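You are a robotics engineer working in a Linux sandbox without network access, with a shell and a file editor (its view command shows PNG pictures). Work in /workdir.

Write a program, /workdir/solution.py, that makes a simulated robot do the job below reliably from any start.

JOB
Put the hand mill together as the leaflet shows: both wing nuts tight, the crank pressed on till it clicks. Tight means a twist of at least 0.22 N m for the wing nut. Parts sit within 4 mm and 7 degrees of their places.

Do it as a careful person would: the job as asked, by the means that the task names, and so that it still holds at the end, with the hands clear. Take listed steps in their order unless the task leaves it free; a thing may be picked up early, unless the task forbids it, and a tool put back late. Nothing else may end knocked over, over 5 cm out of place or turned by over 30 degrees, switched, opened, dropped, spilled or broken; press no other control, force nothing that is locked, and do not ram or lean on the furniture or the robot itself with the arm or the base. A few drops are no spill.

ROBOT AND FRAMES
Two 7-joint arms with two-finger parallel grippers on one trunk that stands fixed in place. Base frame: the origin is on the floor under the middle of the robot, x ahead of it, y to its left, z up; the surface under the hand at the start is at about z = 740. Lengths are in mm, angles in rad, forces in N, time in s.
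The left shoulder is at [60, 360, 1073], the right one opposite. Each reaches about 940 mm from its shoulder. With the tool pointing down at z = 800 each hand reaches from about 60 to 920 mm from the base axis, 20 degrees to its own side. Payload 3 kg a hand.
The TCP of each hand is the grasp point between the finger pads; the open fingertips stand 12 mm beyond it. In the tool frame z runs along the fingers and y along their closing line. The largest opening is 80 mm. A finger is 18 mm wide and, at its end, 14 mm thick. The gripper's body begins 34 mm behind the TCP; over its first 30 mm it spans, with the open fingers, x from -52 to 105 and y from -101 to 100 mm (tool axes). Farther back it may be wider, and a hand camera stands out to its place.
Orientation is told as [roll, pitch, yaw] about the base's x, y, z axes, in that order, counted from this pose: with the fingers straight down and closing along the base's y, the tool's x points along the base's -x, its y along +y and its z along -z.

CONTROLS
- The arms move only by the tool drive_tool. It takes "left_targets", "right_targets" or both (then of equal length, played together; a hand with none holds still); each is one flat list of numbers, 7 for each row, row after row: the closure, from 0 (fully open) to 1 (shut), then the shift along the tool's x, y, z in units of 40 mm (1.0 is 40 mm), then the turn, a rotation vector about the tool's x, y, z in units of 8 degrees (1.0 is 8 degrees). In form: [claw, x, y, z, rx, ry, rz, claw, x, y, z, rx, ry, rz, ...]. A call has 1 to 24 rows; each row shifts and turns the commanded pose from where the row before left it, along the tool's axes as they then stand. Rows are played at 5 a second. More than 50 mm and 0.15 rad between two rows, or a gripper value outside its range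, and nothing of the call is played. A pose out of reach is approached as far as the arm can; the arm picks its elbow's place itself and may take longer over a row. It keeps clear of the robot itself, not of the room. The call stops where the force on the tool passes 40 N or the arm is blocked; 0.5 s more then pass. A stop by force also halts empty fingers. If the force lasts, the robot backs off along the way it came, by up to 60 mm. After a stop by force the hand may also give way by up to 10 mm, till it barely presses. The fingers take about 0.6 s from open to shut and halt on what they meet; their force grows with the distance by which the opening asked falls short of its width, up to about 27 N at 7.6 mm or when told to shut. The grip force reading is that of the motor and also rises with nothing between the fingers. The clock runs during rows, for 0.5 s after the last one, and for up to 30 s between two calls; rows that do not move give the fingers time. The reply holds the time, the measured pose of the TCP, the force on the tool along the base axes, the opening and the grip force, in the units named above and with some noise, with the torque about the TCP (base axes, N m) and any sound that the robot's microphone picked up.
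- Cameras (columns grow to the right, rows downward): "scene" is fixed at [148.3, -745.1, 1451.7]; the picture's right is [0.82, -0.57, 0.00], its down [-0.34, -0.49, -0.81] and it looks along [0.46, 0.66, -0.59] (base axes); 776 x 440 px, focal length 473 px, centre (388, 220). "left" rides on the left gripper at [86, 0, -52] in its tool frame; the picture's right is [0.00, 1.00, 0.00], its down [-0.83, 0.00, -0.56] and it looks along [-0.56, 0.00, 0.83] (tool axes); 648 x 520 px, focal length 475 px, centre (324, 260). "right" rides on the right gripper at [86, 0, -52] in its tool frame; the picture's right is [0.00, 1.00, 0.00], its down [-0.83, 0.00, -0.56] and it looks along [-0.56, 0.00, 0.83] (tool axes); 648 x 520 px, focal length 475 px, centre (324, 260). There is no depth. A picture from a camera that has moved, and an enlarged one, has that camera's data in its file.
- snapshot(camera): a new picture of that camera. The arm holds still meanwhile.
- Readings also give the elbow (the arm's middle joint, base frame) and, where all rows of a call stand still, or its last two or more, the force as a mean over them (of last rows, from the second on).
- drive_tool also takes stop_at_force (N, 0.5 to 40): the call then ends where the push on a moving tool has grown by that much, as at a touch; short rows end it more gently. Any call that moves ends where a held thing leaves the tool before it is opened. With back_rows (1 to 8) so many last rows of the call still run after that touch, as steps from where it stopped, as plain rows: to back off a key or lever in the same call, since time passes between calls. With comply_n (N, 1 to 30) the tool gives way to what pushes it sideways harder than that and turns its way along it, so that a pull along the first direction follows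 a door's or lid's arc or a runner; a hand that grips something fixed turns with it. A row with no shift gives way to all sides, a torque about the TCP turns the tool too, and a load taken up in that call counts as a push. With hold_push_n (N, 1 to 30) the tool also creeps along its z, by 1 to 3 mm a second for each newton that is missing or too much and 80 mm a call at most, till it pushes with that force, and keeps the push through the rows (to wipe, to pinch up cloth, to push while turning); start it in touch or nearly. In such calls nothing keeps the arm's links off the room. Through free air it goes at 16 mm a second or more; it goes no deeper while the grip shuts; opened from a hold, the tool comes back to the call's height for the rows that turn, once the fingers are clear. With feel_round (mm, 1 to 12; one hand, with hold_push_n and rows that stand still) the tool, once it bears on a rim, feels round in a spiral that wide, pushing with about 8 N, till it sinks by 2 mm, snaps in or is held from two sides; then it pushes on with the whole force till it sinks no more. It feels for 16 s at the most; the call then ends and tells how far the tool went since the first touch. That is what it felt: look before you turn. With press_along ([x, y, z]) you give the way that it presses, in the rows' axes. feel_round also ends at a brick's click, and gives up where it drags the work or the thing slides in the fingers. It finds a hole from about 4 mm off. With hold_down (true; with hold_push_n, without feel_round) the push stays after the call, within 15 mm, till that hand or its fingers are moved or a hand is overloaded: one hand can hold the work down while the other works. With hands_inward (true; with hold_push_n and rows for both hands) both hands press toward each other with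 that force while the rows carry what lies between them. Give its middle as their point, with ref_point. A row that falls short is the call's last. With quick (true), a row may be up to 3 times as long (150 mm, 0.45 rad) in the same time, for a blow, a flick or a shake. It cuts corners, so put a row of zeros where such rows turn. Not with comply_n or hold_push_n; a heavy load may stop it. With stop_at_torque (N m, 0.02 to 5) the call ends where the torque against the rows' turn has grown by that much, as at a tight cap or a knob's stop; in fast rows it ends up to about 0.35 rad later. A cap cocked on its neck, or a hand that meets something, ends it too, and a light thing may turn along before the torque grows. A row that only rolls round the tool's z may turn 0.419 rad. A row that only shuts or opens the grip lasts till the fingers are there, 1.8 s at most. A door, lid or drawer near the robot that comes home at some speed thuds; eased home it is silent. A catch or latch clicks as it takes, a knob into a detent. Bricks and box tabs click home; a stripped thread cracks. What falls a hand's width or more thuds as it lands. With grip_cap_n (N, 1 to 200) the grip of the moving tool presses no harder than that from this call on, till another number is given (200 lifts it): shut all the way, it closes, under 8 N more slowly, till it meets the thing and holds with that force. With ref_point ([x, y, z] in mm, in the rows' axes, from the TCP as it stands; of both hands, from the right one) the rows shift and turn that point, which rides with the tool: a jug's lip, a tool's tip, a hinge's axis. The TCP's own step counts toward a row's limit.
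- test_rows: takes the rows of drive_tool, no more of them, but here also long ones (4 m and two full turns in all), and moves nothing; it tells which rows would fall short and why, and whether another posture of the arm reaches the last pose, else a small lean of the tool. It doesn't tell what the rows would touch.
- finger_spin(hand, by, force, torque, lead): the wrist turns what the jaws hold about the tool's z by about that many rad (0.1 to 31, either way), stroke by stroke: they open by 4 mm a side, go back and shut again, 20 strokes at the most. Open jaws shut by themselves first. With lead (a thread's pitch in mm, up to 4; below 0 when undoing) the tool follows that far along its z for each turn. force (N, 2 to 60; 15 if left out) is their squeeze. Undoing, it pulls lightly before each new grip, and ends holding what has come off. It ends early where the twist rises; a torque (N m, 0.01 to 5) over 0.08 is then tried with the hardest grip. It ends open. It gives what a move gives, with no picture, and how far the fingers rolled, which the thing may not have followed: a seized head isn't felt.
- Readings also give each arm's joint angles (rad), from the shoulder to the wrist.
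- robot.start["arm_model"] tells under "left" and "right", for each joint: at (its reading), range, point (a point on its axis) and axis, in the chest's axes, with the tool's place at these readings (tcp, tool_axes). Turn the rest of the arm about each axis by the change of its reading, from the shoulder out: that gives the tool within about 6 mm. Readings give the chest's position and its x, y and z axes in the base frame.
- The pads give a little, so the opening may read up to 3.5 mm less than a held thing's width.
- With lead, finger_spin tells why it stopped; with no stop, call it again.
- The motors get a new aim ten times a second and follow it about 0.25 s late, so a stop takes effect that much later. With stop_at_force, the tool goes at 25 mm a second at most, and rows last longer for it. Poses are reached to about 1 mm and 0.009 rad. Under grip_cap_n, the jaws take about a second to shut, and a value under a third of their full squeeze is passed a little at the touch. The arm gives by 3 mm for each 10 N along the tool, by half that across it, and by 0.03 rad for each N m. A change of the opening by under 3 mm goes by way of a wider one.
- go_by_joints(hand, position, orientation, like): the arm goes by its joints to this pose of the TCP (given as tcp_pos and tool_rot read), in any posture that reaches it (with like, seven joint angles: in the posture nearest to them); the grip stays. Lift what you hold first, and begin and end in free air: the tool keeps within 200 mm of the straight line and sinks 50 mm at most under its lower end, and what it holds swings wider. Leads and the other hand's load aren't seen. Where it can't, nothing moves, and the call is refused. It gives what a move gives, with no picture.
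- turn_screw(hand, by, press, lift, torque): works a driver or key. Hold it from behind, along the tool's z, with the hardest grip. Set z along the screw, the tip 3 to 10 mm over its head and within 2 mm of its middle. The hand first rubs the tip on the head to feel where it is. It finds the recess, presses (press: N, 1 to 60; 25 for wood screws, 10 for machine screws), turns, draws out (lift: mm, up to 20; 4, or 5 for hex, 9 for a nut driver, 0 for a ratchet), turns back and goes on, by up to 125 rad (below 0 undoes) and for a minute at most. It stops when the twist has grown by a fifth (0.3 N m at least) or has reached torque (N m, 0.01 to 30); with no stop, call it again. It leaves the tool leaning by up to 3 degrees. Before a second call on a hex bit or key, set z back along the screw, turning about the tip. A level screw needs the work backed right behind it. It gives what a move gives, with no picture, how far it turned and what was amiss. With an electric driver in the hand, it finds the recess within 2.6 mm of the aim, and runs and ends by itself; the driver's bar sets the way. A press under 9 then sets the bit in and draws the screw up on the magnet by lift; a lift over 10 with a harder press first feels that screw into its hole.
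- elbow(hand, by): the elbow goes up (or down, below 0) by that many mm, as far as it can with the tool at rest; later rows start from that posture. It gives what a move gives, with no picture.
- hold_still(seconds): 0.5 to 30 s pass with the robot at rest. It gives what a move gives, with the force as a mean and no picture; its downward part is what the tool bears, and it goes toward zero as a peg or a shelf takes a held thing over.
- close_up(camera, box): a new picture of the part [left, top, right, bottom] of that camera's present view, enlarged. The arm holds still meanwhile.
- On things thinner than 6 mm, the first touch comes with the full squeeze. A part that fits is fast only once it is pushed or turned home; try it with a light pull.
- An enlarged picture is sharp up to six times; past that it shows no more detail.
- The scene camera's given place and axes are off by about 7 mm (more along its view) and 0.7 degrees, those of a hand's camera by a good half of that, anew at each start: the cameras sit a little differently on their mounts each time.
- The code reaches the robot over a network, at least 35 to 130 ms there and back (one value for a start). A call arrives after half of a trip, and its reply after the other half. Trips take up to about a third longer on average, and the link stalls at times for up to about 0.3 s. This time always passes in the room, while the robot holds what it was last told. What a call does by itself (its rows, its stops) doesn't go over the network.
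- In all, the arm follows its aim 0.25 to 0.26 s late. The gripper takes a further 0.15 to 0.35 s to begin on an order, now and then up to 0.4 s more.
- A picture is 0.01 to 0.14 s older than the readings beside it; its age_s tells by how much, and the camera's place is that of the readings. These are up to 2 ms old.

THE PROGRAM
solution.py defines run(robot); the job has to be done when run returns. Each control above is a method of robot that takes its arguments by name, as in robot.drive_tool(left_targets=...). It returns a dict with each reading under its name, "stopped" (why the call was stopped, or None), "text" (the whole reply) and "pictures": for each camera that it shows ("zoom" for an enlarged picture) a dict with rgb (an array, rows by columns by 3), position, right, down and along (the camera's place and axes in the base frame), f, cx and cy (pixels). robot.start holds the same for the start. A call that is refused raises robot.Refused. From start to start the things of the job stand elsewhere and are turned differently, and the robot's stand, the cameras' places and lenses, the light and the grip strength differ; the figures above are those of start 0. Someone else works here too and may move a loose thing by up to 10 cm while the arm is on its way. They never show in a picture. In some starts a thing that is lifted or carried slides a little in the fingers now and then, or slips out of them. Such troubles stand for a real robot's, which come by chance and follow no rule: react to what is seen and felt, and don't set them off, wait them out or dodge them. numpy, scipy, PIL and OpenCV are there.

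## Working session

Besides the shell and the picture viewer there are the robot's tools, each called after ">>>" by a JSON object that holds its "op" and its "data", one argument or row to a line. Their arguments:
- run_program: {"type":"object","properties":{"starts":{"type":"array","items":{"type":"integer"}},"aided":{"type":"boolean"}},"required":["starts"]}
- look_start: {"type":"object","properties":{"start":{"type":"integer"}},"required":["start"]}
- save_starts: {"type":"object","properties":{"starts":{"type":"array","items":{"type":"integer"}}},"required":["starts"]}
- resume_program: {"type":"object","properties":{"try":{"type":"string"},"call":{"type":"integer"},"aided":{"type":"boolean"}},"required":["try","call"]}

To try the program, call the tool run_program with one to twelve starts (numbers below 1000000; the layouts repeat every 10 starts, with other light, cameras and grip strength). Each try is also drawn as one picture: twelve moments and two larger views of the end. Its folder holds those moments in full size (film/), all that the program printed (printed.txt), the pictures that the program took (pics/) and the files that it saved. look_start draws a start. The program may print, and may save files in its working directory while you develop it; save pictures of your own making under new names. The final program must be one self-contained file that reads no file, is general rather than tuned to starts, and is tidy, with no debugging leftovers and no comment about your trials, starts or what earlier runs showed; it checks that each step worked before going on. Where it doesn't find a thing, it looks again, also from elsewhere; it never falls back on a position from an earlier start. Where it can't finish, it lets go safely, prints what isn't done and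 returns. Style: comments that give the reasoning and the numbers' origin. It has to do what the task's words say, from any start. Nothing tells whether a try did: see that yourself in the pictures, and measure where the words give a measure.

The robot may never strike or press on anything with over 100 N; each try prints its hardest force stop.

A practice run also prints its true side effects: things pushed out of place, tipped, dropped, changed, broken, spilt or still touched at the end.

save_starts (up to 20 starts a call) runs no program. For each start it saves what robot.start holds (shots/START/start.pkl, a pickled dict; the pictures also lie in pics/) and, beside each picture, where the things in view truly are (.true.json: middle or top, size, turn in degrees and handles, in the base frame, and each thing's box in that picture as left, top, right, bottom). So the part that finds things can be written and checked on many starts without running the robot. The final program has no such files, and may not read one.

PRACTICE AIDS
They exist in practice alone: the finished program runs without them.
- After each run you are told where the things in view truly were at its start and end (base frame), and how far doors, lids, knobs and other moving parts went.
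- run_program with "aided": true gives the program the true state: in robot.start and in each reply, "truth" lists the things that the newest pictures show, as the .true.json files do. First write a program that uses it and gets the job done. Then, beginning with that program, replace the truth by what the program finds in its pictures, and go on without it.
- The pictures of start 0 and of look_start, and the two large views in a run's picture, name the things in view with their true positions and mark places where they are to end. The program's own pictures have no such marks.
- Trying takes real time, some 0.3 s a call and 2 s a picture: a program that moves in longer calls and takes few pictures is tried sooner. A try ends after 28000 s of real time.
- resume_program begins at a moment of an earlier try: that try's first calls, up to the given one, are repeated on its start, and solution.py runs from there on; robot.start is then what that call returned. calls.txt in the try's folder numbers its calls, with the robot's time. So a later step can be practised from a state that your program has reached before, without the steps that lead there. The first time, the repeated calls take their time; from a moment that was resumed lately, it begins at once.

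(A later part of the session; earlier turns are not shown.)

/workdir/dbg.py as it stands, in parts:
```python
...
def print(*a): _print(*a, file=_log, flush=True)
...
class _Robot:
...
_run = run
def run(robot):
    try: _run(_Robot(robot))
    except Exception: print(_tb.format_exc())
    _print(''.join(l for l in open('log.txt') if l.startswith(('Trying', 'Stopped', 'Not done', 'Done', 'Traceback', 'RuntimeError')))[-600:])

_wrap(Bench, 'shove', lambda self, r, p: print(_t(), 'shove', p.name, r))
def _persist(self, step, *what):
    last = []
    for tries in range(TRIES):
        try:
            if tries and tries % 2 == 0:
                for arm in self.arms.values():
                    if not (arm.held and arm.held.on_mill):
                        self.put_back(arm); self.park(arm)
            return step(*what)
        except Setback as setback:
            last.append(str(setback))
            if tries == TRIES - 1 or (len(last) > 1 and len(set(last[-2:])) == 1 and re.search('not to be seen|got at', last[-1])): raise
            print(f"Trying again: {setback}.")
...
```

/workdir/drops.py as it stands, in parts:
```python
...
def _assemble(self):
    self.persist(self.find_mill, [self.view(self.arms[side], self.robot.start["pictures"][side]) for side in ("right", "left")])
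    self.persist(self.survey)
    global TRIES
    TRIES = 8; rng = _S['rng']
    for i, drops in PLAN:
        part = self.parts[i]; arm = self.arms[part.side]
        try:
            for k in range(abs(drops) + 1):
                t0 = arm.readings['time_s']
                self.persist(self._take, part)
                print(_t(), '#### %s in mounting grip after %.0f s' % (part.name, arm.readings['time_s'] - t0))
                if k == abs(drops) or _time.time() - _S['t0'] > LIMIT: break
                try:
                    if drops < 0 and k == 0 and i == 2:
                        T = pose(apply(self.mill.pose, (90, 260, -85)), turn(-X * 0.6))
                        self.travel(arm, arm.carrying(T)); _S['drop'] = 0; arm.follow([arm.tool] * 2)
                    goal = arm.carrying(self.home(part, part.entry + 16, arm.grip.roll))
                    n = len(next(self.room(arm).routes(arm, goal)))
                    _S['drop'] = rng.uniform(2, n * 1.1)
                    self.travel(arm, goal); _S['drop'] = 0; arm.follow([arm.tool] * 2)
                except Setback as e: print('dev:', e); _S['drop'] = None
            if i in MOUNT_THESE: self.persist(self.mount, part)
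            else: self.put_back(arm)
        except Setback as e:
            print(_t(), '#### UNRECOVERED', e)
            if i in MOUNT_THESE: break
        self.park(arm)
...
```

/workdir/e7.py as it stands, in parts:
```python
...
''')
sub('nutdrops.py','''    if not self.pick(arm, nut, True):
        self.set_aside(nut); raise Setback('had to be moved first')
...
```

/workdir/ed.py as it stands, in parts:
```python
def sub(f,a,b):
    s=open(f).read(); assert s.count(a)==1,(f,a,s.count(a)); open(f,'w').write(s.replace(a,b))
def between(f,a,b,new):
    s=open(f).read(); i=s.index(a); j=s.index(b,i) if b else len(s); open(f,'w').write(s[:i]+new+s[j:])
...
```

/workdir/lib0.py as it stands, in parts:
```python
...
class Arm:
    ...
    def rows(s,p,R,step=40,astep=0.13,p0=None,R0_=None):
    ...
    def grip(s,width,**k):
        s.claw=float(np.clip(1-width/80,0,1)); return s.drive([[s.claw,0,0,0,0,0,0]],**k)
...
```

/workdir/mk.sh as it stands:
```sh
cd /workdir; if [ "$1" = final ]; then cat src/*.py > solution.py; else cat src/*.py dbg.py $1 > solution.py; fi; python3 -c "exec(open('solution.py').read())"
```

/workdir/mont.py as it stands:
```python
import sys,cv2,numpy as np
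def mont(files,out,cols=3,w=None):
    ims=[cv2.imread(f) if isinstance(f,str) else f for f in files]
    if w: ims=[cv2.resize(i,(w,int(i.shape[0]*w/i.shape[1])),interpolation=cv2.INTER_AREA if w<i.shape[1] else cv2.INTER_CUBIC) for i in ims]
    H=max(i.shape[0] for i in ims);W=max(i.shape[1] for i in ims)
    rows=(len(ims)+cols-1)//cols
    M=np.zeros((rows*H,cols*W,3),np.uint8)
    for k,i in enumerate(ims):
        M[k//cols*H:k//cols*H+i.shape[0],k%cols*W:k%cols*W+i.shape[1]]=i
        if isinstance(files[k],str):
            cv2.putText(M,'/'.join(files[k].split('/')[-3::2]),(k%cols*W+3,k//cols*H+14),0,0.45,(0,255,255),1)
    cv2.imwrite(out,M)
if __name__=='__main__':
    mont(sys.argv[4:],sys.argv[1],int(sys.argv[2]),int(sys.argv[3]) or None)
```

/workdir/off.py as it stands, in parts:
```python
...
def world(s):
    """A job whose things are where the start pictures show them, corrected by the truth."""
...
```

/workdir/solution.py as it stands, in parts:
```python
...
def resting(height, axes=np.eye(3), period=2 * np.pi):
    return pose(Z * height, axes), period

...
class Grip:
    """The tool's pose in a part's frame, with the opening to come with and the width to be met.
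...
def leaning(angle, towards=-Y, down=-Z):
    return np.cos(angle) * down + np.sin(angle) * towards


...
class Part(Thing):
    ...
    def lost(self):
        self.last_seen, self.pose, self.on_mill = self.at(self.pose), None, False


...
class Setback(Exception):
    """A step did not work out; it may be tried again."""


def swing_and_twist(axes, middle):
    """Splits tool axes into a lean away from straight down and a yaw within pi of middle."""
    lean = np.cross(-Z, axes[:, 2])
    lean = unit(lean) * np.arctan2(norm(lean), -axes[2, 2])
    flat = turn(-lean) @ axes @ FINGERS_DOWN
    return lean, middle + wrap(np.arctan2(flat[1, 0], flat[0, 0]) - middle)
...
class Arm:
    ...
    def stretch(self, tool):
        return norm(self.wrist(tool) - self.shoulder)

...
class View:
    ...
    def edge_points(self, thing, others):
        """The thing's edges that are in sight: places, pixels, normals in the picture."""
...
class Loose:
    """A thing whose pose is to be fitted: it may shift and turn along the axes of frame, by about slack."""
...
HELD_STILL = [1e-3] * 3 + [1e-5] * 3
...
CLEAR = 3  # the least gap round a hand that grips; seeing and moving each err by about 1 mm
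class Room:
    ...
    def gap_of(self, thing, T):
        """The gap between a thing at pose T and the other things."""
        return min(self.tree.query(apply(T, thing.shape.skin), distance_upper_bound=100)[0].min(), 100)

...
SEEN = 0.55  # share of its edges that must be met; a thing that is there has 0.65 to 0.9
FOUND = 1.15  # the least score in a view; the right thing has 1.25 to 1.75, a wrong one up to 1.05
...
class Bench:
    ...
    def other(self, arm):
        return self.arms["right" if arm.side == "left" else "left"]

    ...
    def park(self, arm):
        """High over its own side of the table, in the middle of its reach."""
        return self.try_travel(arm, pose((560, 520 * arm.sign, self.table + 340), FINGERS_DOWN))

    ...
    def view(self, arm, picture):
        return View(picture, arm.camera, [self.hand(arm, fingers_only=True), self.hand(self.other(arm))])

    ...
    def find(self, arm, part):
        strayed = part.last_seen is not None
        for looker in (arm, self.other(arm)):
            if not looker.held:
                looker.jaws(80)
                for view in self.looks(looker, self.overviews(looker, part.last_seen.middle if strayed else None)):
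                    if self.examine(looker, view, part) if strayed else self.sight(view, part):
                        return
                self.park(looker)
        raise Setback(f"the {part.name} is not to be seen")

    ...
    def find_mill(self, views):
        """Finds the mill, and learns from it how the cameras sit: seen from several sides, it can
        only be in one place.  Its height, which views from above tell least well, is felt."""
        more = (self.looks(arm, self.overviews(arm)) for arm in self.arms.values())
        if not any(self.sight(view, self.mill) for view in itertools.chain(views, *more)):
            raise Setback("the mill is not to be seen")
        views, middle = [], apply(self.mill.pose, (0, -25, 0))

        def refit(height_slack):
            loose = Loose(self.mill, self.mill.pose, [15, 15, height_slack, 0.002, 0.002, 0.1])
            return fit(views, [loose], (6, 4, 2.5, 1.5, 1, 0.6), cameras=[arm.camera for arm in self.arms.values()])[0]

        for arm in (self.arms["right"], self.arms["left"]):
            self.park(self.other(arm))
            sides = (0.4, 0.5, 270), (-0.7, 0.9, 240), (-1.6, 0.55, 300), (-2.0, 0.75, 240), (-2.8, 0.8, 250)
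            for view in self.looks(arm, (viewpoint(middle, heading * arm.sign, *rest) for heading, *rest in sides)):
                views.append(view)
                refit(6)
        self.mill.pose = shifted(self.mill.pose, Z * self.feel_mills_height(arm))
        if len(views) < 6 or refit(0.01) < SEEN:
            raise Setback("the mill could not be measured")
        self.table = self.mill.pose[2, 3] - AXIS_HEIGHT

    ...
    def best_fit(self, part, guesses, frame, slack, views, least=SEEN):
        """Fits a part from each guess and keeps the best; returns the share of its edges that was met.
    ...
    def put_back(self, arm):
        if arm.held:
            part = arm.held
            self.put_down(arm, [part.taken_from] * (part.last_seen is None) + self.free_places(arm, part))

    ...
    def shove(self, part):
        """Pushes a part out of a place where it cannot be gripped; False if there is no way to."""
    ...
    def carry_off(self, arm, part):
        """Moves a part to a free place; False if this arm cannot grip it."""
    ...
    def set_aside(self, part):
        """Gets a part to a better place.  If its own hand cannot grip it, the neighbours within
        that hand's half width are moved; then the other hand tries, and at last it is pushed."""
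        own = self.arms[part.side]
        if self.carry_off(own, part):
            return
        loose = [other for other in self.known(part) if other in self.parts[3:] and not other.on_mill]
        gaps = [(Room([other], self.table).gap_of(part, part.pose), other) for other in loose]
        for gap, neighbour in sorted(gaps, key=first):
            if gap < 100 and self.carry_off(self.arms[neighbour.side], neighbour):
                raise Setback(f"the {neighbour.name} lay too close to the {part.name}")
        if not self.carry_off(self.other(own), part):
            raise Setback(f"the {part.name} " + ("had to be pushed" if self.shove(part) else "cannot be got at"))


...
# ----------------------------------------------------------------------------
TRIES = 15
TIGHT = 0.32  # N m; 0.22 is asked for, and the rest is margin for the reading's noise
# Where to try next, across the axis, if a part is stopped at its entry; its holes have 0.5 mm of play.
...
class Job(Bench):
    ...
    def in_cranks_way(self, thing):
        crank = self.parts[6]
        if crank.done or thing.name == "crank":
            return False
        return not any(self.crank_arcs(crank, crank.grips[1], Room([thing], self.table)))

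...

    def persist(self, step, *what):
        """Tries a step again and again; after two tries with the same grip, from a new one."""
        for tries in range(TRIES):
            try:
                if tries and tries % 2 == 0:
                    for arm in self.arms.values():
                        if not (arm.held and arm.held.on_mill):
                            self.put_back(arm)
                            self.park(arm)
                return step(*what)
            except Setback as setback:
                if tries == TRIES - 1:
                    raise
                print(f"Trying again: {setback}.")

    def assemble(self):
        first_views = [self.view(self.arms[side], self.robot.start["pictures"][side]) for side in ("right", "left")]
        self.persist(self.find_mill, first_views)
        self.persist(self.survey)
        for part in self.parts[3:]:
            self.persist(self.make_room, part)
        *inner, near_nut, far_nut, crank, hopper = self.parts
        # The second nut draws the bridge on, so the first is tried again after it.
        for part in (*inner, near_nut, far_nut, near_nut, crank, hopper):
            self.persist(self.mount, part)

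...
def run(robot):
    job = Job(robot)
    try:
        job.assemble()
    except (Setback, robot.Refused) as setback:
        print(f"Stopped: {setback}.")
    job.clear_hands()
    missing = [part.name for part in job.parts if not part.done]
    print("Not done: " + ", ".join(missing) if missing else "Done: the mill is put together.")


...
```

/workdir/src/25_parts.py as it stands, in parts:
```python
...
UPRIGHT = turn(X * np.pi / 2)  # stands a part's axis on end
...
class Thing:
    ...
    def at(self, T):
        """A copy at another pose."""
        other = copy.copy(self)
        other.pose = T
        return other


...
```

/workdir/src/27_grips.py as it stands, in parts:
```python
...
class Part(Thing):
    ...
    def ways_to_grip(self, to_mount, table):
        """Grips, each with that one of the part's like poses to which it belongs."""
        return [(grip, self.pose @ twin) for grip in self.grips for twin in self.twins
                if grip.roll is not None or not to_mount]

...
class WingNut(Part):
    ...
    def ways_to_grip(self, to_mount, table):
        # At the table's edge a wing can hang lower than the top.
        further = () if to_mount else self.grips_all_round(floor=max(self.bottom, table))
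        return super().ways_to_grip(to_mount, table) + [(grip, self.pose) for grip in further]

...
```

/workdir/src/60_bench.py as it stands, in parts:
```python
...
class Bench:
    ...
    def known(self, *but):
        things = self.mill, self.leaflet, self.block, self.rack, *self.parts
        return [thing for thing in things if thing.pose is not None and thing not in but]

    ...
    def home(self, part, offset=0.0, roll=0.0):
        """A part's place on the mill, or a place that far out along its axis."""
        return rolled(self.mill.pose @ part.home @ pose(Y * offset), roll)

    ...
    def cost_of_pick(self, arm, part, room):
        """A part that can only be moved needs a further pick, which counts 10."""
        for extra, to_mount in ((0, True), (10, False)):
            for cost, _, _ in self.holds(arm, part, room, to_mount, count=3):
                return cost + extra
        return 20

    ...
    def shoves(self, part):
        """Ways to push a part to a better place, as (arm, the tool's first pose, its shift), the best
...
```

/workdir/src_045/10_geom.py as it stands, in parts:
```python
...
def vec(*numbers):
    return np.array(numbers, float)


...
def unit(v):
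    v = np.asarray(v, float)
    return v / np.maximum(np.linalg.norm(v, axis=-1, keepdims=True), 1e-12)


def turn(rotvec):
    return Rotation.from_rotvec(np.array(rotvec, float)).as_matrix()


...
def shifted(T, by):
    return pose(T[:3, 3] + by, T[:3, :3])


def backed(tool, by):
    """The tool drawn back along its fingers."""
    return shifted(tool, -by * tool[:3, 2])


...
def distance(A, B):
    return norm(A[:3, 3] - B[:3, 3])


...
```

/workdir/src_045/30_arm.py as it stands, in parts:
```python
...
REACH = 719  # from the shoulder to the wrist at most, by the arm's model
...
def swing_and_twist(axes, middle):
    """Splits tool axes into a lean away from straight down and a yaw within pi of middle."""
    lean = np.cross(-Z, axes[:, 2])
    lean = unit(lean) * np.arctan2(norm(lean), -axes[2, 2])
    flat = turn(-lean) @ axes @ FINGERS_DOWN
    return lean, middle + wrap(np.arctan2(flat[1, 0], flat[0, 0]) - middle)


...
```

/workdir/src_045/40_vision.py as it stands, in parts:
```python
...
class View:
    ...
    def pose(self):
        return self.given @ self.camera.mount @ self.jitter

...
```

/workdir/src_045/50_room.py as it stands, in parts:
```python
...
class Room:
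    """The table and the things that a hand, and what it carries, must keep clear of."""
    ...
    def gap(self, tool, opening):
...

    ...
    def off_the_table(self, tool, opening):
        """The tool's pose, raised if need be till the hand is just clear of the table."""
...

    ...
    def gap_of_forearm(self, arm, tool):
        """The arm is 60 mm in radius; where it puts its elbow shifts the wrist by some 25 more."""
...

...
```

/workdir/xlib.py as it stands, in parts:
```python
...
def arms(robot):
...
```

```bash
cd /workdir && cat > t26.py <<'E'
exec(open('off.py').read())
j=world(1)
for q in j.parts[:3]: q.pose=j.home(q); q.on_mill=q.done=True
j.parts[4].pose=pose((610,78,740),UPRIGHT); j.parts[5].pose=pose((782,204,740),UPRIGHT)
p=j.parts[3]; print(j.mill.pose[:3,3])
own=j.arms['left']; oth=j.arms['right']
for flip in (0,np.pi):
  p.pose=pose((734.5,-91.5,750),turn(Z*(np.radians(73-90)+flip)))@pose(-p.shape.middle)
  room=Room(j.known(p),j.table)
  for arm,tool,shift in j.shoves(p)[:12]:
    th=p.at(shifted(p.pose,shift-8*unit(shift)))
    print(flip,arm.side,shift.round(),'%.1f'%j.cost_of_pick(own,th,room),'%.1f'%j.cost_of_pick(oth,th,room))
  print('map own/other')
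  for y in range(20,-201,-20):
    print(y,' '.join('%2.0f/%2.0f'%tuple(j.cost_of_pick(a,p.at(shifted(p.pose,vec(x-734.5,y+91.5,0))),room) for a in (own,oth)) for x in range(735,860,15)))
E
time python3 t26.py
```

```text
[ 650. -130.  880.]
0 left [58.  0.  0.] 1.1 20.0
0 left [-33.   0.   0.] 20.0 20.0
map own/other
20 -0/ 2 -0/20 -0/20 -0/20 -0/20 -0/20  0/20  1/20 11/20
0 -0/ 2 -0/20 -0/20 -0/20 -0/20 -0/20  1/20  1/20 11/20
-20 -0/ 2 -0/ 2 -0/20 -0/20 -0/20  0/20  1/20 20/20 20/20
-40 -0/20 -0/ 2 -0/20 -0/20  0/20  1/20  2/20 20/20 20/20
-60  0/ 2  0/20  0/20  0/20  1/20  1/20 20/20 20/20 20/20
-80  1/ 2  1/ 2  1/20  1/20  1/20  2/20 20/20 20/20 20/20
-100 20/20 20/20 20/20 20/20  2/20 20/20 20/20 20/20 20/20
-120 20/20 20/20 20/20 20/20 20/20 20/20 20/20 20/20 20/20
-140 20/20 20/20 20/20 20/20 20/20 20/20 20/20 20/20 20/20
-160 20/20 20/20 20/20 20/20 20/20 20/20 20/20 20/20 20/20
-180 20/20 20/20 20/20 20/12 20/20 20/20 20/20 20/20 20/20
-200 20/20 20/20 20/20 20/12 20/20 20/20 20/20 20/20 20/20
3.141592653589793 left [58.  0.  0.] 11.5 20.0
3.141592653589793 left [-58.   0.   0.] 20.0 20.0
3.141592653589793 left [-33.   0.   0.] 20.0 20.0
map own/other
20  2/20  2/20  2/20 11/20 11/20 11/20 11/20  3/20 11/20
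0 11/20 11/20 11/20 11/20 11/20 11/20 11/20 12/20 20/20
-20 11/20 11/20 11/20 11/20 11/20 11/20 12/20 20/20 20/20
-40 11/20 11/20 11/20 11/20 11/20 12/20 12/20 20/20 20/20
-60 11/13 11/20 11/20 11/20 11/20 12/20 20/20 20/20 20/20
-80 11/13 11/13 11/20 11/20 12/20 12/20 20/20 20/20 20/20
-100 20/20 20/20 20/20 20/20 12/20 20/20 20/20 20/20 20/20
-120 20/20 20/20 20/20 20/20 20/20 20/20 20/20 20/20 20/20
-140 20/20 20/20 20/20 20/20 20/20 20/20 20/20 20/20 20/20
-160 20/20 20/20 20/20 20/20 20/20 20/20 20/20 20/20 20/20
-180 20/20 20/20 20/20 20/ 2 20/ 3 20/12 20/20 20/20 20/20
-200 20/20 20/20 20/20 20/ 2 20/ 3 20/ 3 20/20 20/20 20/20
real	0m40.201s
user	0m32.379s
sys	0m7.882s
```

```bash
cd /workdir && cat > t27.py <<'E'
exec(open('off.py').read())
j=world(1)
for q in j.parts[:3]: q.pose=j.home(q); q.on_mill=q.done=True
j.parts[4].pose=pose((610,78,740),UPRIGHT); j.parts[5].pose=pose((782,204,740),UPRIGHT)
p=j.parts[3]; arm=j.arms['left']
for c,yaw in (((734.5,-91.5,750),73),((805,-101,750),68)):
 for flip in (0,np.pi):
  p.pose=pose(c,turn(Z*(np.radians(yaw)+flip)))@pose(-p.shape.middle)
  room=j.room(arm,p); rows=[]
  for g,T in p.ways_to_grip(False,740):
    if (T@g.pose)[2,2]>-0.1: continue
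    tool=room.off_the_table(T@g.pose,g.opening)
    P=[backed(tool,b) for b in np.linspace(0,70,4)]
    a=min(room.gap(t,g.opening) for t in P); b=min(room.gap_of_forearm(arm,t) for t in P); s=REACH-max(map(arm.stretch,P)); up=5.5-distance(tool,T@g.pose)
    l,y=swing_and_twist(tool[:3,:3],arm.easy_yaw)
    rows.append((min(a-3,b-3,s,up*3),p.grips.index(g),tool[:3,3].round(),(-tool[:3,2]*100).round(),'yaw %.1f hand %.1f fore %.1f stretch %.1f up %.1f'%(y,a,b,s,up)))
  print(c,flip)
  for r in sorted(rows,key=lambda r:-r[0])[:7]: print('  ',*r[1:])
E
python3 t27.py
```

```text
(734.5, -91.5, 750) 0
   29 [730. -59. 756.] [14. 46. 88.] yaw -1.9 hand 3.4 fore 38.8 stretch 22.1 up 5.5
   25 [730. -59. 756.] [21. 69. 70.] yaw 1.3 hand 0.0 fore 61.7 stretch 20.1 up 5.5
   26 [730. -59. 756.] [14. 46. 88.] yaw 1.3 hand 0.0 fore 38.8 stretch 22.1 up 5.5
   18 [ 713. -116.  756.] [14. 46. 88.] yaw 1.3 hand 0.0 fore -0.0 stretch 11.1 up 5.5
   14 [754. -35. 756.] [ -0.  -0. 100.] yaw -3.4 hand 0.0 fore -10.5 stretch 0.2 up 5.5
   17 [754. -35. 756.] [ -0.  -0. 100.] yaw -0.3 hand 0.0 fore -10.5 stretch 0.2 up 5.5
   3 [756. -35. 755.] [-16.   5.  99.] yaw -0.3 hand 0.0 fore -17.2 stretch 27.6 up 5.5
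(734.5, -91.5, 750) 3.141592653589793
   20 [756. -67. 756.] [14. 46. 88.] yaw -1.9 hand 3.4 fore 29.4 stretch -4.1 up 5.5
   23 [756. -67. 756.] [14. 46. 88.] yaw 1.3 hand 3.4 fore 29.4 stretch -4.1 up 5.5
   24 [756. -67. 756.] [21. 69. 70.] yaw 1.3 hand 3.3 fore 52.7 stretch -6.1 up 5.5
   9 [750. -34. 756.] [-69.  21.  70.] yaw -3.4 hand 0.0 fore -6.1 stretch 88.5 up 5.5
   8 [750. -34. 756.] [ -0.  -0. 100.] yaw -0.3 hand 0.0 fore -9.1 stretch 4.1 up 5.5
   11 [750. -34. 756.] [ -0.  -0. 100.] yaw -3.4 hand 0.0 fore -9.1 stretch 4.1 up 5.5
   31 [ 739. -124.  756.] [14. 46. 88.] yaw 1.3 hand 0.0 fore -7.2 stretch -14.8 up 5.5
(805, -101, 750) 0
   5 [831. -47. 756.] [-44.  18.  88.] yaw -0.4 hand 0.0 fore -27.4 stretch 0.9 up 4.7
   4 [831. -47. 755.] [-32.  13.  94.] yaw -0.4 hand 0.0 fore -30.5 stretch -15.7 up 5.3
   3 [831. -47. 755.] [-16.   6.  99.] yaw -0.4 hand 4.1 fore -19.8 stretch -42.3 up 5.5
   26 [804. -68. 756.] [18. 44. 88.] yaw 1.2 hand 3.4 fore 30.2 stretch -54.9 up 5.5
   29 [804. -68. 756.] [18. 44. 88.] yaw -2.0 hand 3.4 fore 30.2 stretch -54.9 up 5.5
   18 [ 781. -124.  756.] [18. 44. 88.] yaw 1.2 hand 0.0 fore 5.9 stretch -58.9 up 5.5
   27 [804. -68. 756.] [ -0.  -0. 100.] yaw 1.2 hand 0.0 fore -28.1 stretch -58.9 up 5.5
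(805, -101, 750) 3.141592653589793
   9 [826. -45. 756.] [-67.  27.  70.] yaw -3.5 hand 0.0 fore -10.2 stretch 21.7 up 5.5
   7 [826. -45. 756.] [-44.  18.  88.] yaw -0.4 hand 0.0 fore -29.8 stretch 6.7 up 5.5
   10 [826. -45. 756.] [-44.  18.  88.] yaw -3.5 hand 0.0 fore -29.8 stretch 6.7 up 5.5
   15 [ 781. -156.  756.] [-67.  27.  70.] yaw -3.5 hand 0.0 fore -44.8 stretch 2.0 up 5.5
   6 [826. -45. 783.] [-67.  27.  70.] yaw -0.4 hand 0.0 fore -20.8 stretch 30.3 up -21.5
   12 [ 781. -156.  783.] [-67.  27.  70.] yaw -0.4 hand 0.0 fore -51.0 stretch 10.1 up -21.5
   8 [826. -45. 756.] [ -0.  -0. 100.] yaw -0.4 hand 6.5 fore -7.0 stretch -66.7 up 5.5
```

```bash
cd /workdir && head -c 1500 runs/050_start62/calls.txt; echo; sed -n 143,147p runs/050_start62/calls.txt | cut -c1-400; sh mk.sh final; awk 'length>120{n++} length>125{m++} length>130{k++} END{print n,m,k}' solution.py; grep -n "#" solution.py | grep -v "^[0-9]*:# ---" | cut -c1-170 | head -120; python3 -m pyflakes solution.py 2>&1 | head
```

```text
1 0.6 s test_rows
2 2.8 s drive_tool
3 2.8 s test_rows
4 5.6 s drive_tool
5 5.6 s snapshot
6 5.8 s test_rows
7 8.6 s drive_tool
8 8.6 s snapshot
9 8.8 s test_rows
10 11.6 s drive_tool
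11 11.6 s snapshot
12 11.9 s test_rows
13 13.6 s drive_tool
14 13.6 s snapshot
15 13.9 s test_rows
16 16.2 s drive_tool
17 16.3 s snapshot
18 16.6 s test_rows
19 22.8 s drive_tool
20 26.5 s drive_tool
21 26.6 s test_rows
22 31.0 s drive_tool
23 31.0 s snapshot
24 31.4 s test_rows
25 34.2 s drive_tool
26 34.3 s snapshot
27 34.7 s test_rows
28 37.4 s drive_tool
29 37.5 s snapshot
30 37.9 s test_rows
31 39.5 s drive_tool
32 39.6 s snapshot
33 41.7 s drive_tool
34 41.9 s test_rows
35 44.7 s drive_tool
36 45.5 s drive_tool
37 46.2 s drive_tool
38 47.0 s drive_tool
39 47.8 s drive_tool
40 48.5 s drive_tool
41 50.3 s drive_tool
42 51.7 s drive_tool
43 53.2 s drive_tool
44 53.7 s test_rows
45 57.8 s drive_tool
46 57.9 s test_rows
47 61.1 s drive_tool
48 61.1 s snapshot
49 61.7 s test_rows
50 63.7 s drive_tool
51 63.7 s snapshot
52 64.6 s test_rows
53 66.7 s drive_tool
54 66.8 s test_rows
55 69.2 s drive_tool
56 69.3 s snapshot
57 70.7 s test_rows
58 72.3 s drive_tool
59 72.4 s snapshot
60 72.7 s test_rows
61 74.8 s drive_tool
62 74.9 s snapshot
63 76.6 s drive_tool
64 76.7 s test_rows
65 80.4 s drive_tool
66 80.5 s snapshot
67 82.3 s drive_tool
68 83.1 s drive_tool
69 85.3 s drive_tool
70 86.8 s drive_tool
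71 87.6 s drive_tool
72 88.4 s drive_tool
73 89.2 s drive_tool
74 89.9 s drive_tool
75 92.3 s driv
143 199.6 s drive_tool
144 199.8 s test_rows
145 200.6 s drive_tool
146 202.3 s test_rows
147 203.1 s drive_tool
12 1 
13:# Geometry.  Millimetres and radians; a pose is a 4 x 4 matrix.
17:FINGERS_DOWN = np.diag([-1.0, 1.0, -1.0])  # the tool's axes at roll, pitch, yaw 0
108:# Shapes: turned solids and slabs, with the edges that they show to a camera.
118:        self.lumps = []  # (colour, corners) of convex pieces, for silhouettes
119:        self.skin = np.zeros((0, 3))  # points on the surface, for clearances
154:            # A bend of under 30 degrees shows no crease.
242:# The mill and its parts.  Sizes were measured in enlarged pictures.
243:# The mill's frame lies in the middle of its flange: y along the studs, z up.
244:# A part's frame has y along its axis; it goes on towards -y.
246:AXIS_HEIGHT = 140  # of the mill's axis over the table
247:TABLE_EDGE = -140  # the x of the table's near edge
250:UPRIGHT = turn(X * np.pi / 2)  # stands a part's axis on end
268:    shape.rod(ORIGIN, Y, 17, 53, 127, edges=False)  # stands for the helix, whose turn is not known
361:# How each part lies, is gripped and goes on.
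370:        self.further = []  # the tool's steps before the jaws shut, which tip the part till the tool is at final
399:    twins = rolls(2)  # the turns that make no difference to it
400:    seats = rolls(1)  # the ways that it can sit on the mill
401:    falls = ()  # the further rests that it can come to when it falls
402:    tipping = ()  # pairs: let go at a tilt under the first, it comes to rest at the second
403:    watch = vec(0, 55, 0), np.pi / 2, 0.65, 350  # the other hand's view: target, heading, dip, reach
404:    hover = 70  # from this far back the grip's place is in the middle of the hand camera's picture
405:    seen = 0.55  # share of its edges that must be met on the mill
406:    force = 5  # ends the sliding on; a good fit takes 1 to 2 N
430:        lean = np.clip(np.arctan2(hold[0, 1], -hold[2, 1]), -0.64, 0.95)  # then its camera or body is at the table
448:        # Held at its last flight, so that most of it is in the housing when the fingers get there.
473:    # It is let go early, as the finger behind it needs room.
476:    falls = resting(45, turn(Y * 0.61)), resting(3.5, UPRIGHT, np.pi)  # on its rim and an ear, or flat
481:        for spot, lean in itertools.product((0, -0.5, 0.5, -1, 1), (0, -0.45, -0.75, 0.5)):  # between bore and rim
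489:    falls = resting(28, UPRIGHT.T, 0.1), resting(0, UPRIGHT, 0.1), resting(44)  # on its hub, face or rim
494:        # Lying flat, by its hub; that is 32 mm wide, and the pads give by up to 3.
500:    # The far boss has a long lever on the fingers, hence the low force.
504:        # By a boss: behind the bar there is no room for a finger on the mill.
515:    # It slides on till the thread begins, 6.5 mm from its seat; the thread's pitch is 1 mm.
518:    seen = 0.7  # a bare stud and the bridge's boss alone meet up to 0.6 of its edges
519:    span = 48  # the opening that lets the fingers pass its wings
520:    # On its hub's side, where it can roll till a wing touches; on both wings' sides or tips; leaning on one wing.
524:    # Its weight, 9 mm up over a hub of radius 7.5, rights it from a tilt of up to 0.65.
528:        by_the_hub = Grip((0, 14, 0), -Y, Z, 30, 14)  # with the wings between the fingers
533:        # At the table's edge a wing can hang lower than the top.
549:                # The pads' lowest edge goes to the wings, one of which may lie flat on the table.
558:            # Gripped askew, it turns as the fingers shut; that is harmless only round its hub.
568:    # Its catch takes at 5 to 10 N.  The arm, the pads and the auger give way, so it is sent well past its home.
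574:        # By the handle, whichever side is up.  The lean keeps the hand off the crank's arm when that hangs down.
586:    seats = [np.eye(4), *(T @ pose((0, 0, -4), turn(X * 0.5)) for T in rolls(8))]  # home, or caught askew in the neck
587:    falls = resting(15.1, turn(X * 0.447)), resting(85, UPRIGHT.T, 0.1)  # on its side or its mouth
591:        # Its mouth is wider than the jaws, so it is pinched at the rim; on its side, also by the spout.
598:# The arms.
600:EMPTY = 1.5  # jaws shut on nothing read under this; the thinnest grip, on the hopper's rim, reads 3
601:GENTLE = 5  # N of grip; under 8 the jaws also close slowly
602:REACH = 719  # from the shoulder to the wrist at most, by the arm's model
625:        self.easy_yaw = -1.1 * self.sign  # the last joint's range reaches 2.6 rad to both sides of it
629:        self.held = self.grip = self.hold = None  # a part, the grip on it, its pose in the tool frame
750:# Seeing: things are found by their silhouettes in colour, then measured by their edges.
752:CAMERA = pose((86, 0, -52), axes_from((-0.5614, 0, 0.8276), Y))  # a hand's camera in its tool frame
753:CAMERA_DIP = 0.975  # of its view below the level, when the fingers point down
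786:        self.camera, self.blinds = camera, blinds  # blinds: the hands, which hide things
787:        self.jitter = np.eye(4)  # the arm's reading is off by a few tenths of a mm in each posture
789:        # In logarithms a shadow or a colour cast is a mere offset.
842:        # Lifted a little off their own surface, so that it does not hide them.
863:        # A change of hue counts more than one of brightness, which a shadow makes too.
878:# Where things can stand: between the table's near edge and its far one, and within the arms' reach.
896:        # +1 on the colour, -1 off it, 0 where something hides the table or the picture ends.
962:MOUNT = [4] * 3 + [0.01] * 3  # the cameras' given places are off by this much
984:            # How far an edge moves along its normal, in mm at its depth, as its place moves.
1003:            share /= share.sum(1, keepdims=True) + 0.15  # the rest stands for "none of these"
1004:            # Neighbouring points err alike, so each counts less than its own scatter would allow.
1020:# Keeping clear.
1022:CLEAR = 3  # the least gap round a hand that grips; seeing and moving each err by about 1 mm
1086:                # Near things each step is a row; in free air three of them are, which is 180 mm a second.
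1105:# The bench: what is known of the things on it, and how they are found, picked up and put down.
1107:SEEN = 0.55  # share of its edges that must be met; a thing that is there has 0.65 to 0.9
1108:FOUND = 1.15  # the least score in a view; the right thing has 1.25 to 1.75, a wrong one up to 1.05
1109:# How far a fit may move a thing on the table: along x, y, z and about them.
1111:# The scales of a fit.  The coarse ones reach farther, but can be drawn to a neighbouring edge.
1128:        # The mill is screwed down with its studs to the left; the leaflet leans back, facing the robot.
1132:        self.rack = Thing("rack", Shape("wood").box((-53, -18, -47), (56, 84, -25)))  # in the eared plate's frame
1152:    # -- Moving ---------------------------------------------------------------
1175:    # -- Looking --------------------------------------------------------------
1242:        least = 0.45  # a hopper on its side or its mouth meets only 0.5 to 0.6 of its edges
1341:    # -- Picking up and putting down --------------------------------------------
1370:                # Found again where it was missed, it is merely hard to make out from over the grip.
1458:                # Something may lie there.  An early touch at a second place too means that the part hangs low.
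1553:# The job.
1556:TIGHT = 0.32  # N m; 0.22 is asked for, and the rest is margin for the reading's noise
1557:# Where to try next, across the axis, if a part is stopped at its entry; its holes have 0.5 mm of play.
1586:        if share < part.seen or self.offset(part)[0] < -4.5:  # it cannot be that much deeper than its home
1682:        arm.held = None  # the stud holds it from here on
1692:            # On a seated nut the hub slips till the wings lie against the fingers' edges, 0.5 rad behind.
1734:        # Let go as it is, it would swing; so it is led down in a light grip.
1789:            part.on_mill = not isinstance(part, Hopper)  # the others can be pushed on; this one is lifted off again
1828:        # The second nut draws the bridge on, so the first is tried again after it.
python3.13: No module named pyflakes
```

```bash
cd /workdir && awk 'length>120{print FILENAME":"FNR": "$0}' src/*.py; tail -c 50 src/10_geom.py | od -c | tail -3; for f in src/*.py; do echo $f $(head -3 $f | grep -c '^$') $(tail -3 $f | grep -c '^$'); done
```

```text
src/27_grips.py:125:             grips.append(Grip(31.4 * out + 10 * Y, leaning(lean, round_, -Y), round_, 36, 27, 1, None if lean else np.pi))
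src/27_grips.py:137:         grips += [Grip((0, 23, 0), leaning(lean, Z, -Y), Z, 50, 30.5, 1, None if lean else 0) for lean in (0, -0.5, 0.55)]
src/27_grips.py:171:         super().__init__("wing nut", nut_shape(), pose((side * STUD_X, 45, 0)), [by_the_hub], resting(0, UPRIGHT, np.pi))
src/27_grips.py:206:             yield Grip(tool[:3, 3], tool[:3, 2], tool[:3, 0], 2 * np.abs(y - middle).max() + 13, np.ptp(met), cost, None)
src/27_grips.py:235:         grips += [Grip((0, 8, 6), leaning(lean, Y), way * Y, 50, 33.6, 1, None) for lean in (0.1, 0.3, 0.45) for way in BOTH]
src/27_grips.py:236:         grips += [Grip((0, 90, 52), leaning(side * 0.6, X, -Y), way * X, 20, 3.2, 2, None) for side in BOTH for way in BOTH]
src/30_arm.py:31:         self.shoulder = readings["chest position"] + vec(*readings["arm_model"][side]["point"][0]) @ readings["chest axes"]
src/40_vision.py:231:             places, pixels, normals = view.edge_points(item.thing, [o for o in (*things, *others) if o is not item.thing])
src/60_bench.py:142:         return max(scores) > FOUND and self.best_fit(part, guesses, pose(middle), [10] * 3 + [0.2] * 3, views, least) > least
src/60_bench.py:220:             loose = [Loose(part.at(guess), frame, slack), Loose(self.mill.at(self.mill.pose), self.mill.pose, HELD_STILL)]
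src/60_bench.py:336:             if min(room.gap_of(part, there.pose) - 10, room.gap(tool, grip.opening)) > CLEAR and not self.in_cranks_way(there):
src/60_bench.py:382:             if (all(arm.stretch(there) < REACH and room.gap(there, 0) > CLEAR and room.gap_of_forearm(arm, there) > CLEAR
0000040   i   o   d       -       p   e   r   i   o   d       /       2
0000060  \n  \n
0000062
src/10_geom.py 0 1
src/20_shape.py 1 0
src/25_parts.py 2 1
src/27_grips.py 1 0
src/30_arm.py 1 0
src/40_vision.py 2 0
src/50_room.py 2 1
src/60_bench.py 2 0
src/70_job.py 2 0
```

```bash
cd /workdir && cp -r src src_051 && python3 - <<'E'
from ed import *
sub(G,'''            grips.append(Grip(31.4 * out + 10 * Y, leaning(lean, round_, -Y), round_, 36, 27, 1, None if lean else np.pi))
''','''            roll = None if lean else np.pi
            grips.append(Grip(31.4 * out + 10 * Y, leaning(lean, round_, -Y), round_, 36, 27, 1, roll))
''')
sub(G,"30.5, 1, None if lean else 0) for lean in (0, -0.5, 0.55)]","30.5, 1, None if lean else 0)\n                  for lean in (0, -0.5, 0.55)]")
sub(G,"[by_the_hub], resting(0, UPRIGHT, np.pi))","[by_the_hub],\n                         resting(0, UPRIGHT, np.pi))")
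sub(G,'''            yield Grip(tool[:3, 3], tool[:3, 2], tool[:3, 0], 2 * np.abs(y - middle).max() + 13, np.ptp(met), cost, None)
''','''            opening = 2 * np.abs(y - middle).max() + 13
            yield Grip(tool[:3, 3], tool[:3, 2], tool[:3, 0], opening, np.ptp(met), cost, None)
''')
sub(G,"33.6, 1, None) for lean in","33.6, 1, None)\n                  for lean in")
sub(G,"3.2, 2, None) for side in","3.2, 2, None)\n                  for side in")
sub(A,'''        self.shoulder = readings["chest position"] + vec(*readings["arm_model"][side]["point"][0]) @ readings["chest axes"]
''','''        first_joint = vec(*readings["arm_model"][side]["point"][0])
        self.shoulder = readings["chest position"] + first_joint @ readings["chest axes"]
''')
sub(V,'''            places, pixels, normals = view.edge_points(item.thing, [o for o in (*things, *others) if o is not item.thing])
''','''            hiding = [thing for thing in (*things, *others) if thing is not item.thing]
            places, pixels, normals = view.edge_points(item.thing, hiding)
''')
sub(B,'''        least = 0.45  # a hopper on its side or its mouth meets only 0.5 to 0.6 of its edges
        return max(scores) > FOUND and self.best_fit(part, guesses, pose(middle), [10] * 3 + [0.2] * 3, views, least) > least
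''','''        least, slack = SEEN - 0.1, [10] * 3 + [0.2] * 3  # less is asked of the edges, as the silhouette has spoken too
        return max(scores) > FOUND and self.best_fit(part, guesses, pose(middle), slack, views, least) > least
''')
sub(B,'''            loose = [Loose(part.at(guess), frame, slack), Loose(self.mill.at(self.mill.pose), self.mill.pose, HELD_STILL)]
''','''            mill = self.mill.at(self.mill.pose)
            loose = [Loose(part.at(guess), frame, slack), Loose(mill, mill.pose, HELD_STILL)]
''')
sub(B,'''            if min(room.gap_of(part, there.pose) - 10, room.gap(tool, grip.opening)) > CLEAR and not self.in_cranks_way(there):
''','''            gap = min(room.gap_of(part, there.pose) - 10, room.gap(tool, grip.opening))
            if gap > CLEAR and not self.in_cranks_way(there):
''')
sub(B,'''            if (all(arm.stretch(there) < REACH and room.gap(there, 0) > CLEAR and room.gap_of_forearm(arm, there) > CLEAR
                    for there in passed) and all(itself.gap(there, 0) > CLEAR for there in coming)):
''','''            if (all(arm.stretch(there) < REACH for there in passed)
                    and all(min(room.gap(there, 0), room.gap_of_forearm(arm, there)) > CLEAR for there in passed)
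                    and all(itself.gap(there, 0) > CLEAR for there in coming)):
''')
sub(B,"SEEN = 0.55  # share of its edges that must be met; a thing that is there has 0.65 to 0.9",
"SEEN = 0.55  # share of a thing's edges that must be met; a crease between faces that are lit alike does not show")
sub(B,"FOUND = 1.15  # the least score in a view; the right thing has 1.25 to 1.75, a wrong one up to 1.05",
"FOUND = 1.15  # the least score in a view; over 1, so that neither edges nor silhouette are enough alone")
sub(G,"seen = 0.7  # a bare stud and the bridge's boss alone meet up to 0.6 of its edges","seen = 0.7  # more than for the others, as a bare stud and the bridge's boss have half of its edges")
sub(A,'''    """A step did not work out; it may be tried again."""
''','''    """A step did not work out; it may be tried again."""
    weight = 1


class DeadEnd(Setback):
    """Everything has been tried, so it is worth few repeats."""
    weight = 5
''')
sub(B,'raise Setback(f"the {part.name} is not to be seen")','raise DeadEnd(f"the {part.name} is not to be seen")')
sub(B,'raise Setback("the mill is not to be seen")','raise DeadEnd("the mill is not to be seen")')
sub(B,'''        if not self.carry_off(self.other(own), part):
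            raise Setback(f"the {part.name} " + ("had to be pushed" if self.shove(part) else "cannot be got at"))
''','''        if self.carry_off(self.other(own), part):
            return
        if self.shove(part):
            raise Setback(f"the {part.name} had to be pushed")
        part.lost()  # a new look may place it a little better
        raise DeadEnd(f"the {part.name} cannot be got at")
''')
between(J,"    def persist(self","    def assemble(",'''    def persist(self, step, *what):
        """Tries a step again and again; after two tries with the same grip, from a new one."""
        patience = PATIENCE
        for tries in itertools.count():
            try:
                if tries and tries % 2 == 0:
                    for arm in self.arms.values():
                        if not (arm.held and arm.held.on_mill):
                            self.put_back(arm)
                            self.park(arm)
                return step(*what)
            except Setback as setback:
                patience -= setback.weight
                if patience <= 0:
                    raise
                print(f"Trying again: {setback}.")

''')
sub(J,"TRIES = 15\n","PATIENCE = 15  # setbacks in one step; a fallen part alone can take five\n")
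sub(J,'''    except (Setback, robot.Refused) as setback:
        print(f"Stopped: {setback}.")
''','''    except Exception as trouble:  # whatever it was, the hands have to let go and come away
        print(f"Stopped: {trouble}.")
''')
s=open('src/10_geom.py').read()
open('src/10_geom.py','w').write('''"""Puts the hand mill together in the leaflet's order: auger, eared plate, hubbed plate, bridge,
two wing nuts, crank, hopper.

Everything is found with the hands' cameras, by fitting models of the things to the pictures; the
mill itself, seen from several sides, shows how the cameras sit.  Each part is looked at again just
before it is gripped, measured in the fingers in front of its place while the other hand's camera
looks on, slid on under a force limit, and measured once more after it has been let go.  The nuts
are tightened by the wrist's torque reading; the crank has to click and to stand a light pull.
A part that was moved, or has slipped out, is searched for, turned upright if need be, and taken again.
"""
'''+s)
# two blank lines between the pieces
import glob,re
for f in sorted(glob.glob('src/*.py')):
    s=open(f).read().strip('\n')+'\n'
    open(f,'w').write(s if '10_' in f else '\n\n'+s)
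between('dbg.py',"def _persist(",None,"")
sub('dbg.py',"    try: _run(_Robot(robot))","    try: _run(_Robot(robot))")
open('dbg.py','a').write('''_asm = Job.assemble
def _assemble0(self):
    try: _asm(self)
    except Setback: raise
    except Exception: print(_tb.format_exc()); raise
Job.assemble = _assemble0
''')
sub('drops.py',"global TRIES\n    TRIES = 8;","global PATIENCE\n    PATIENCE = 10;")
E
sh mk.sh final; awk 'length>120{print FILENAME":"FNR": "$0}' solution.py; grep -n "TRIES" solution.py *.py | head; wc -l solution.py
python3 - <<'E'
import ast,re
s=open('/workdir/solution.py').read(); t=ast.parse(s)
names=set(n.name for n in ast.walk(t) if isinstance(n,(ast.FunctionDef,ast.ClassDef)))|set(x.id for n in t.body if isinstance(n,ast.Assign) for x in ast.walk(n) if isinstance(x,ast.Name) and isinstance(x.ctx,ast.Store))
print([n for n in names if len(re.findall(r'\b'+n+r'\b',s))<2])
E
```

```text
nutdrops.py:32:    global TRIES
nutdrops.py:33:    TRIES = 6
quick.py:1:TRIES=1
1891 solution.py
['run']
```

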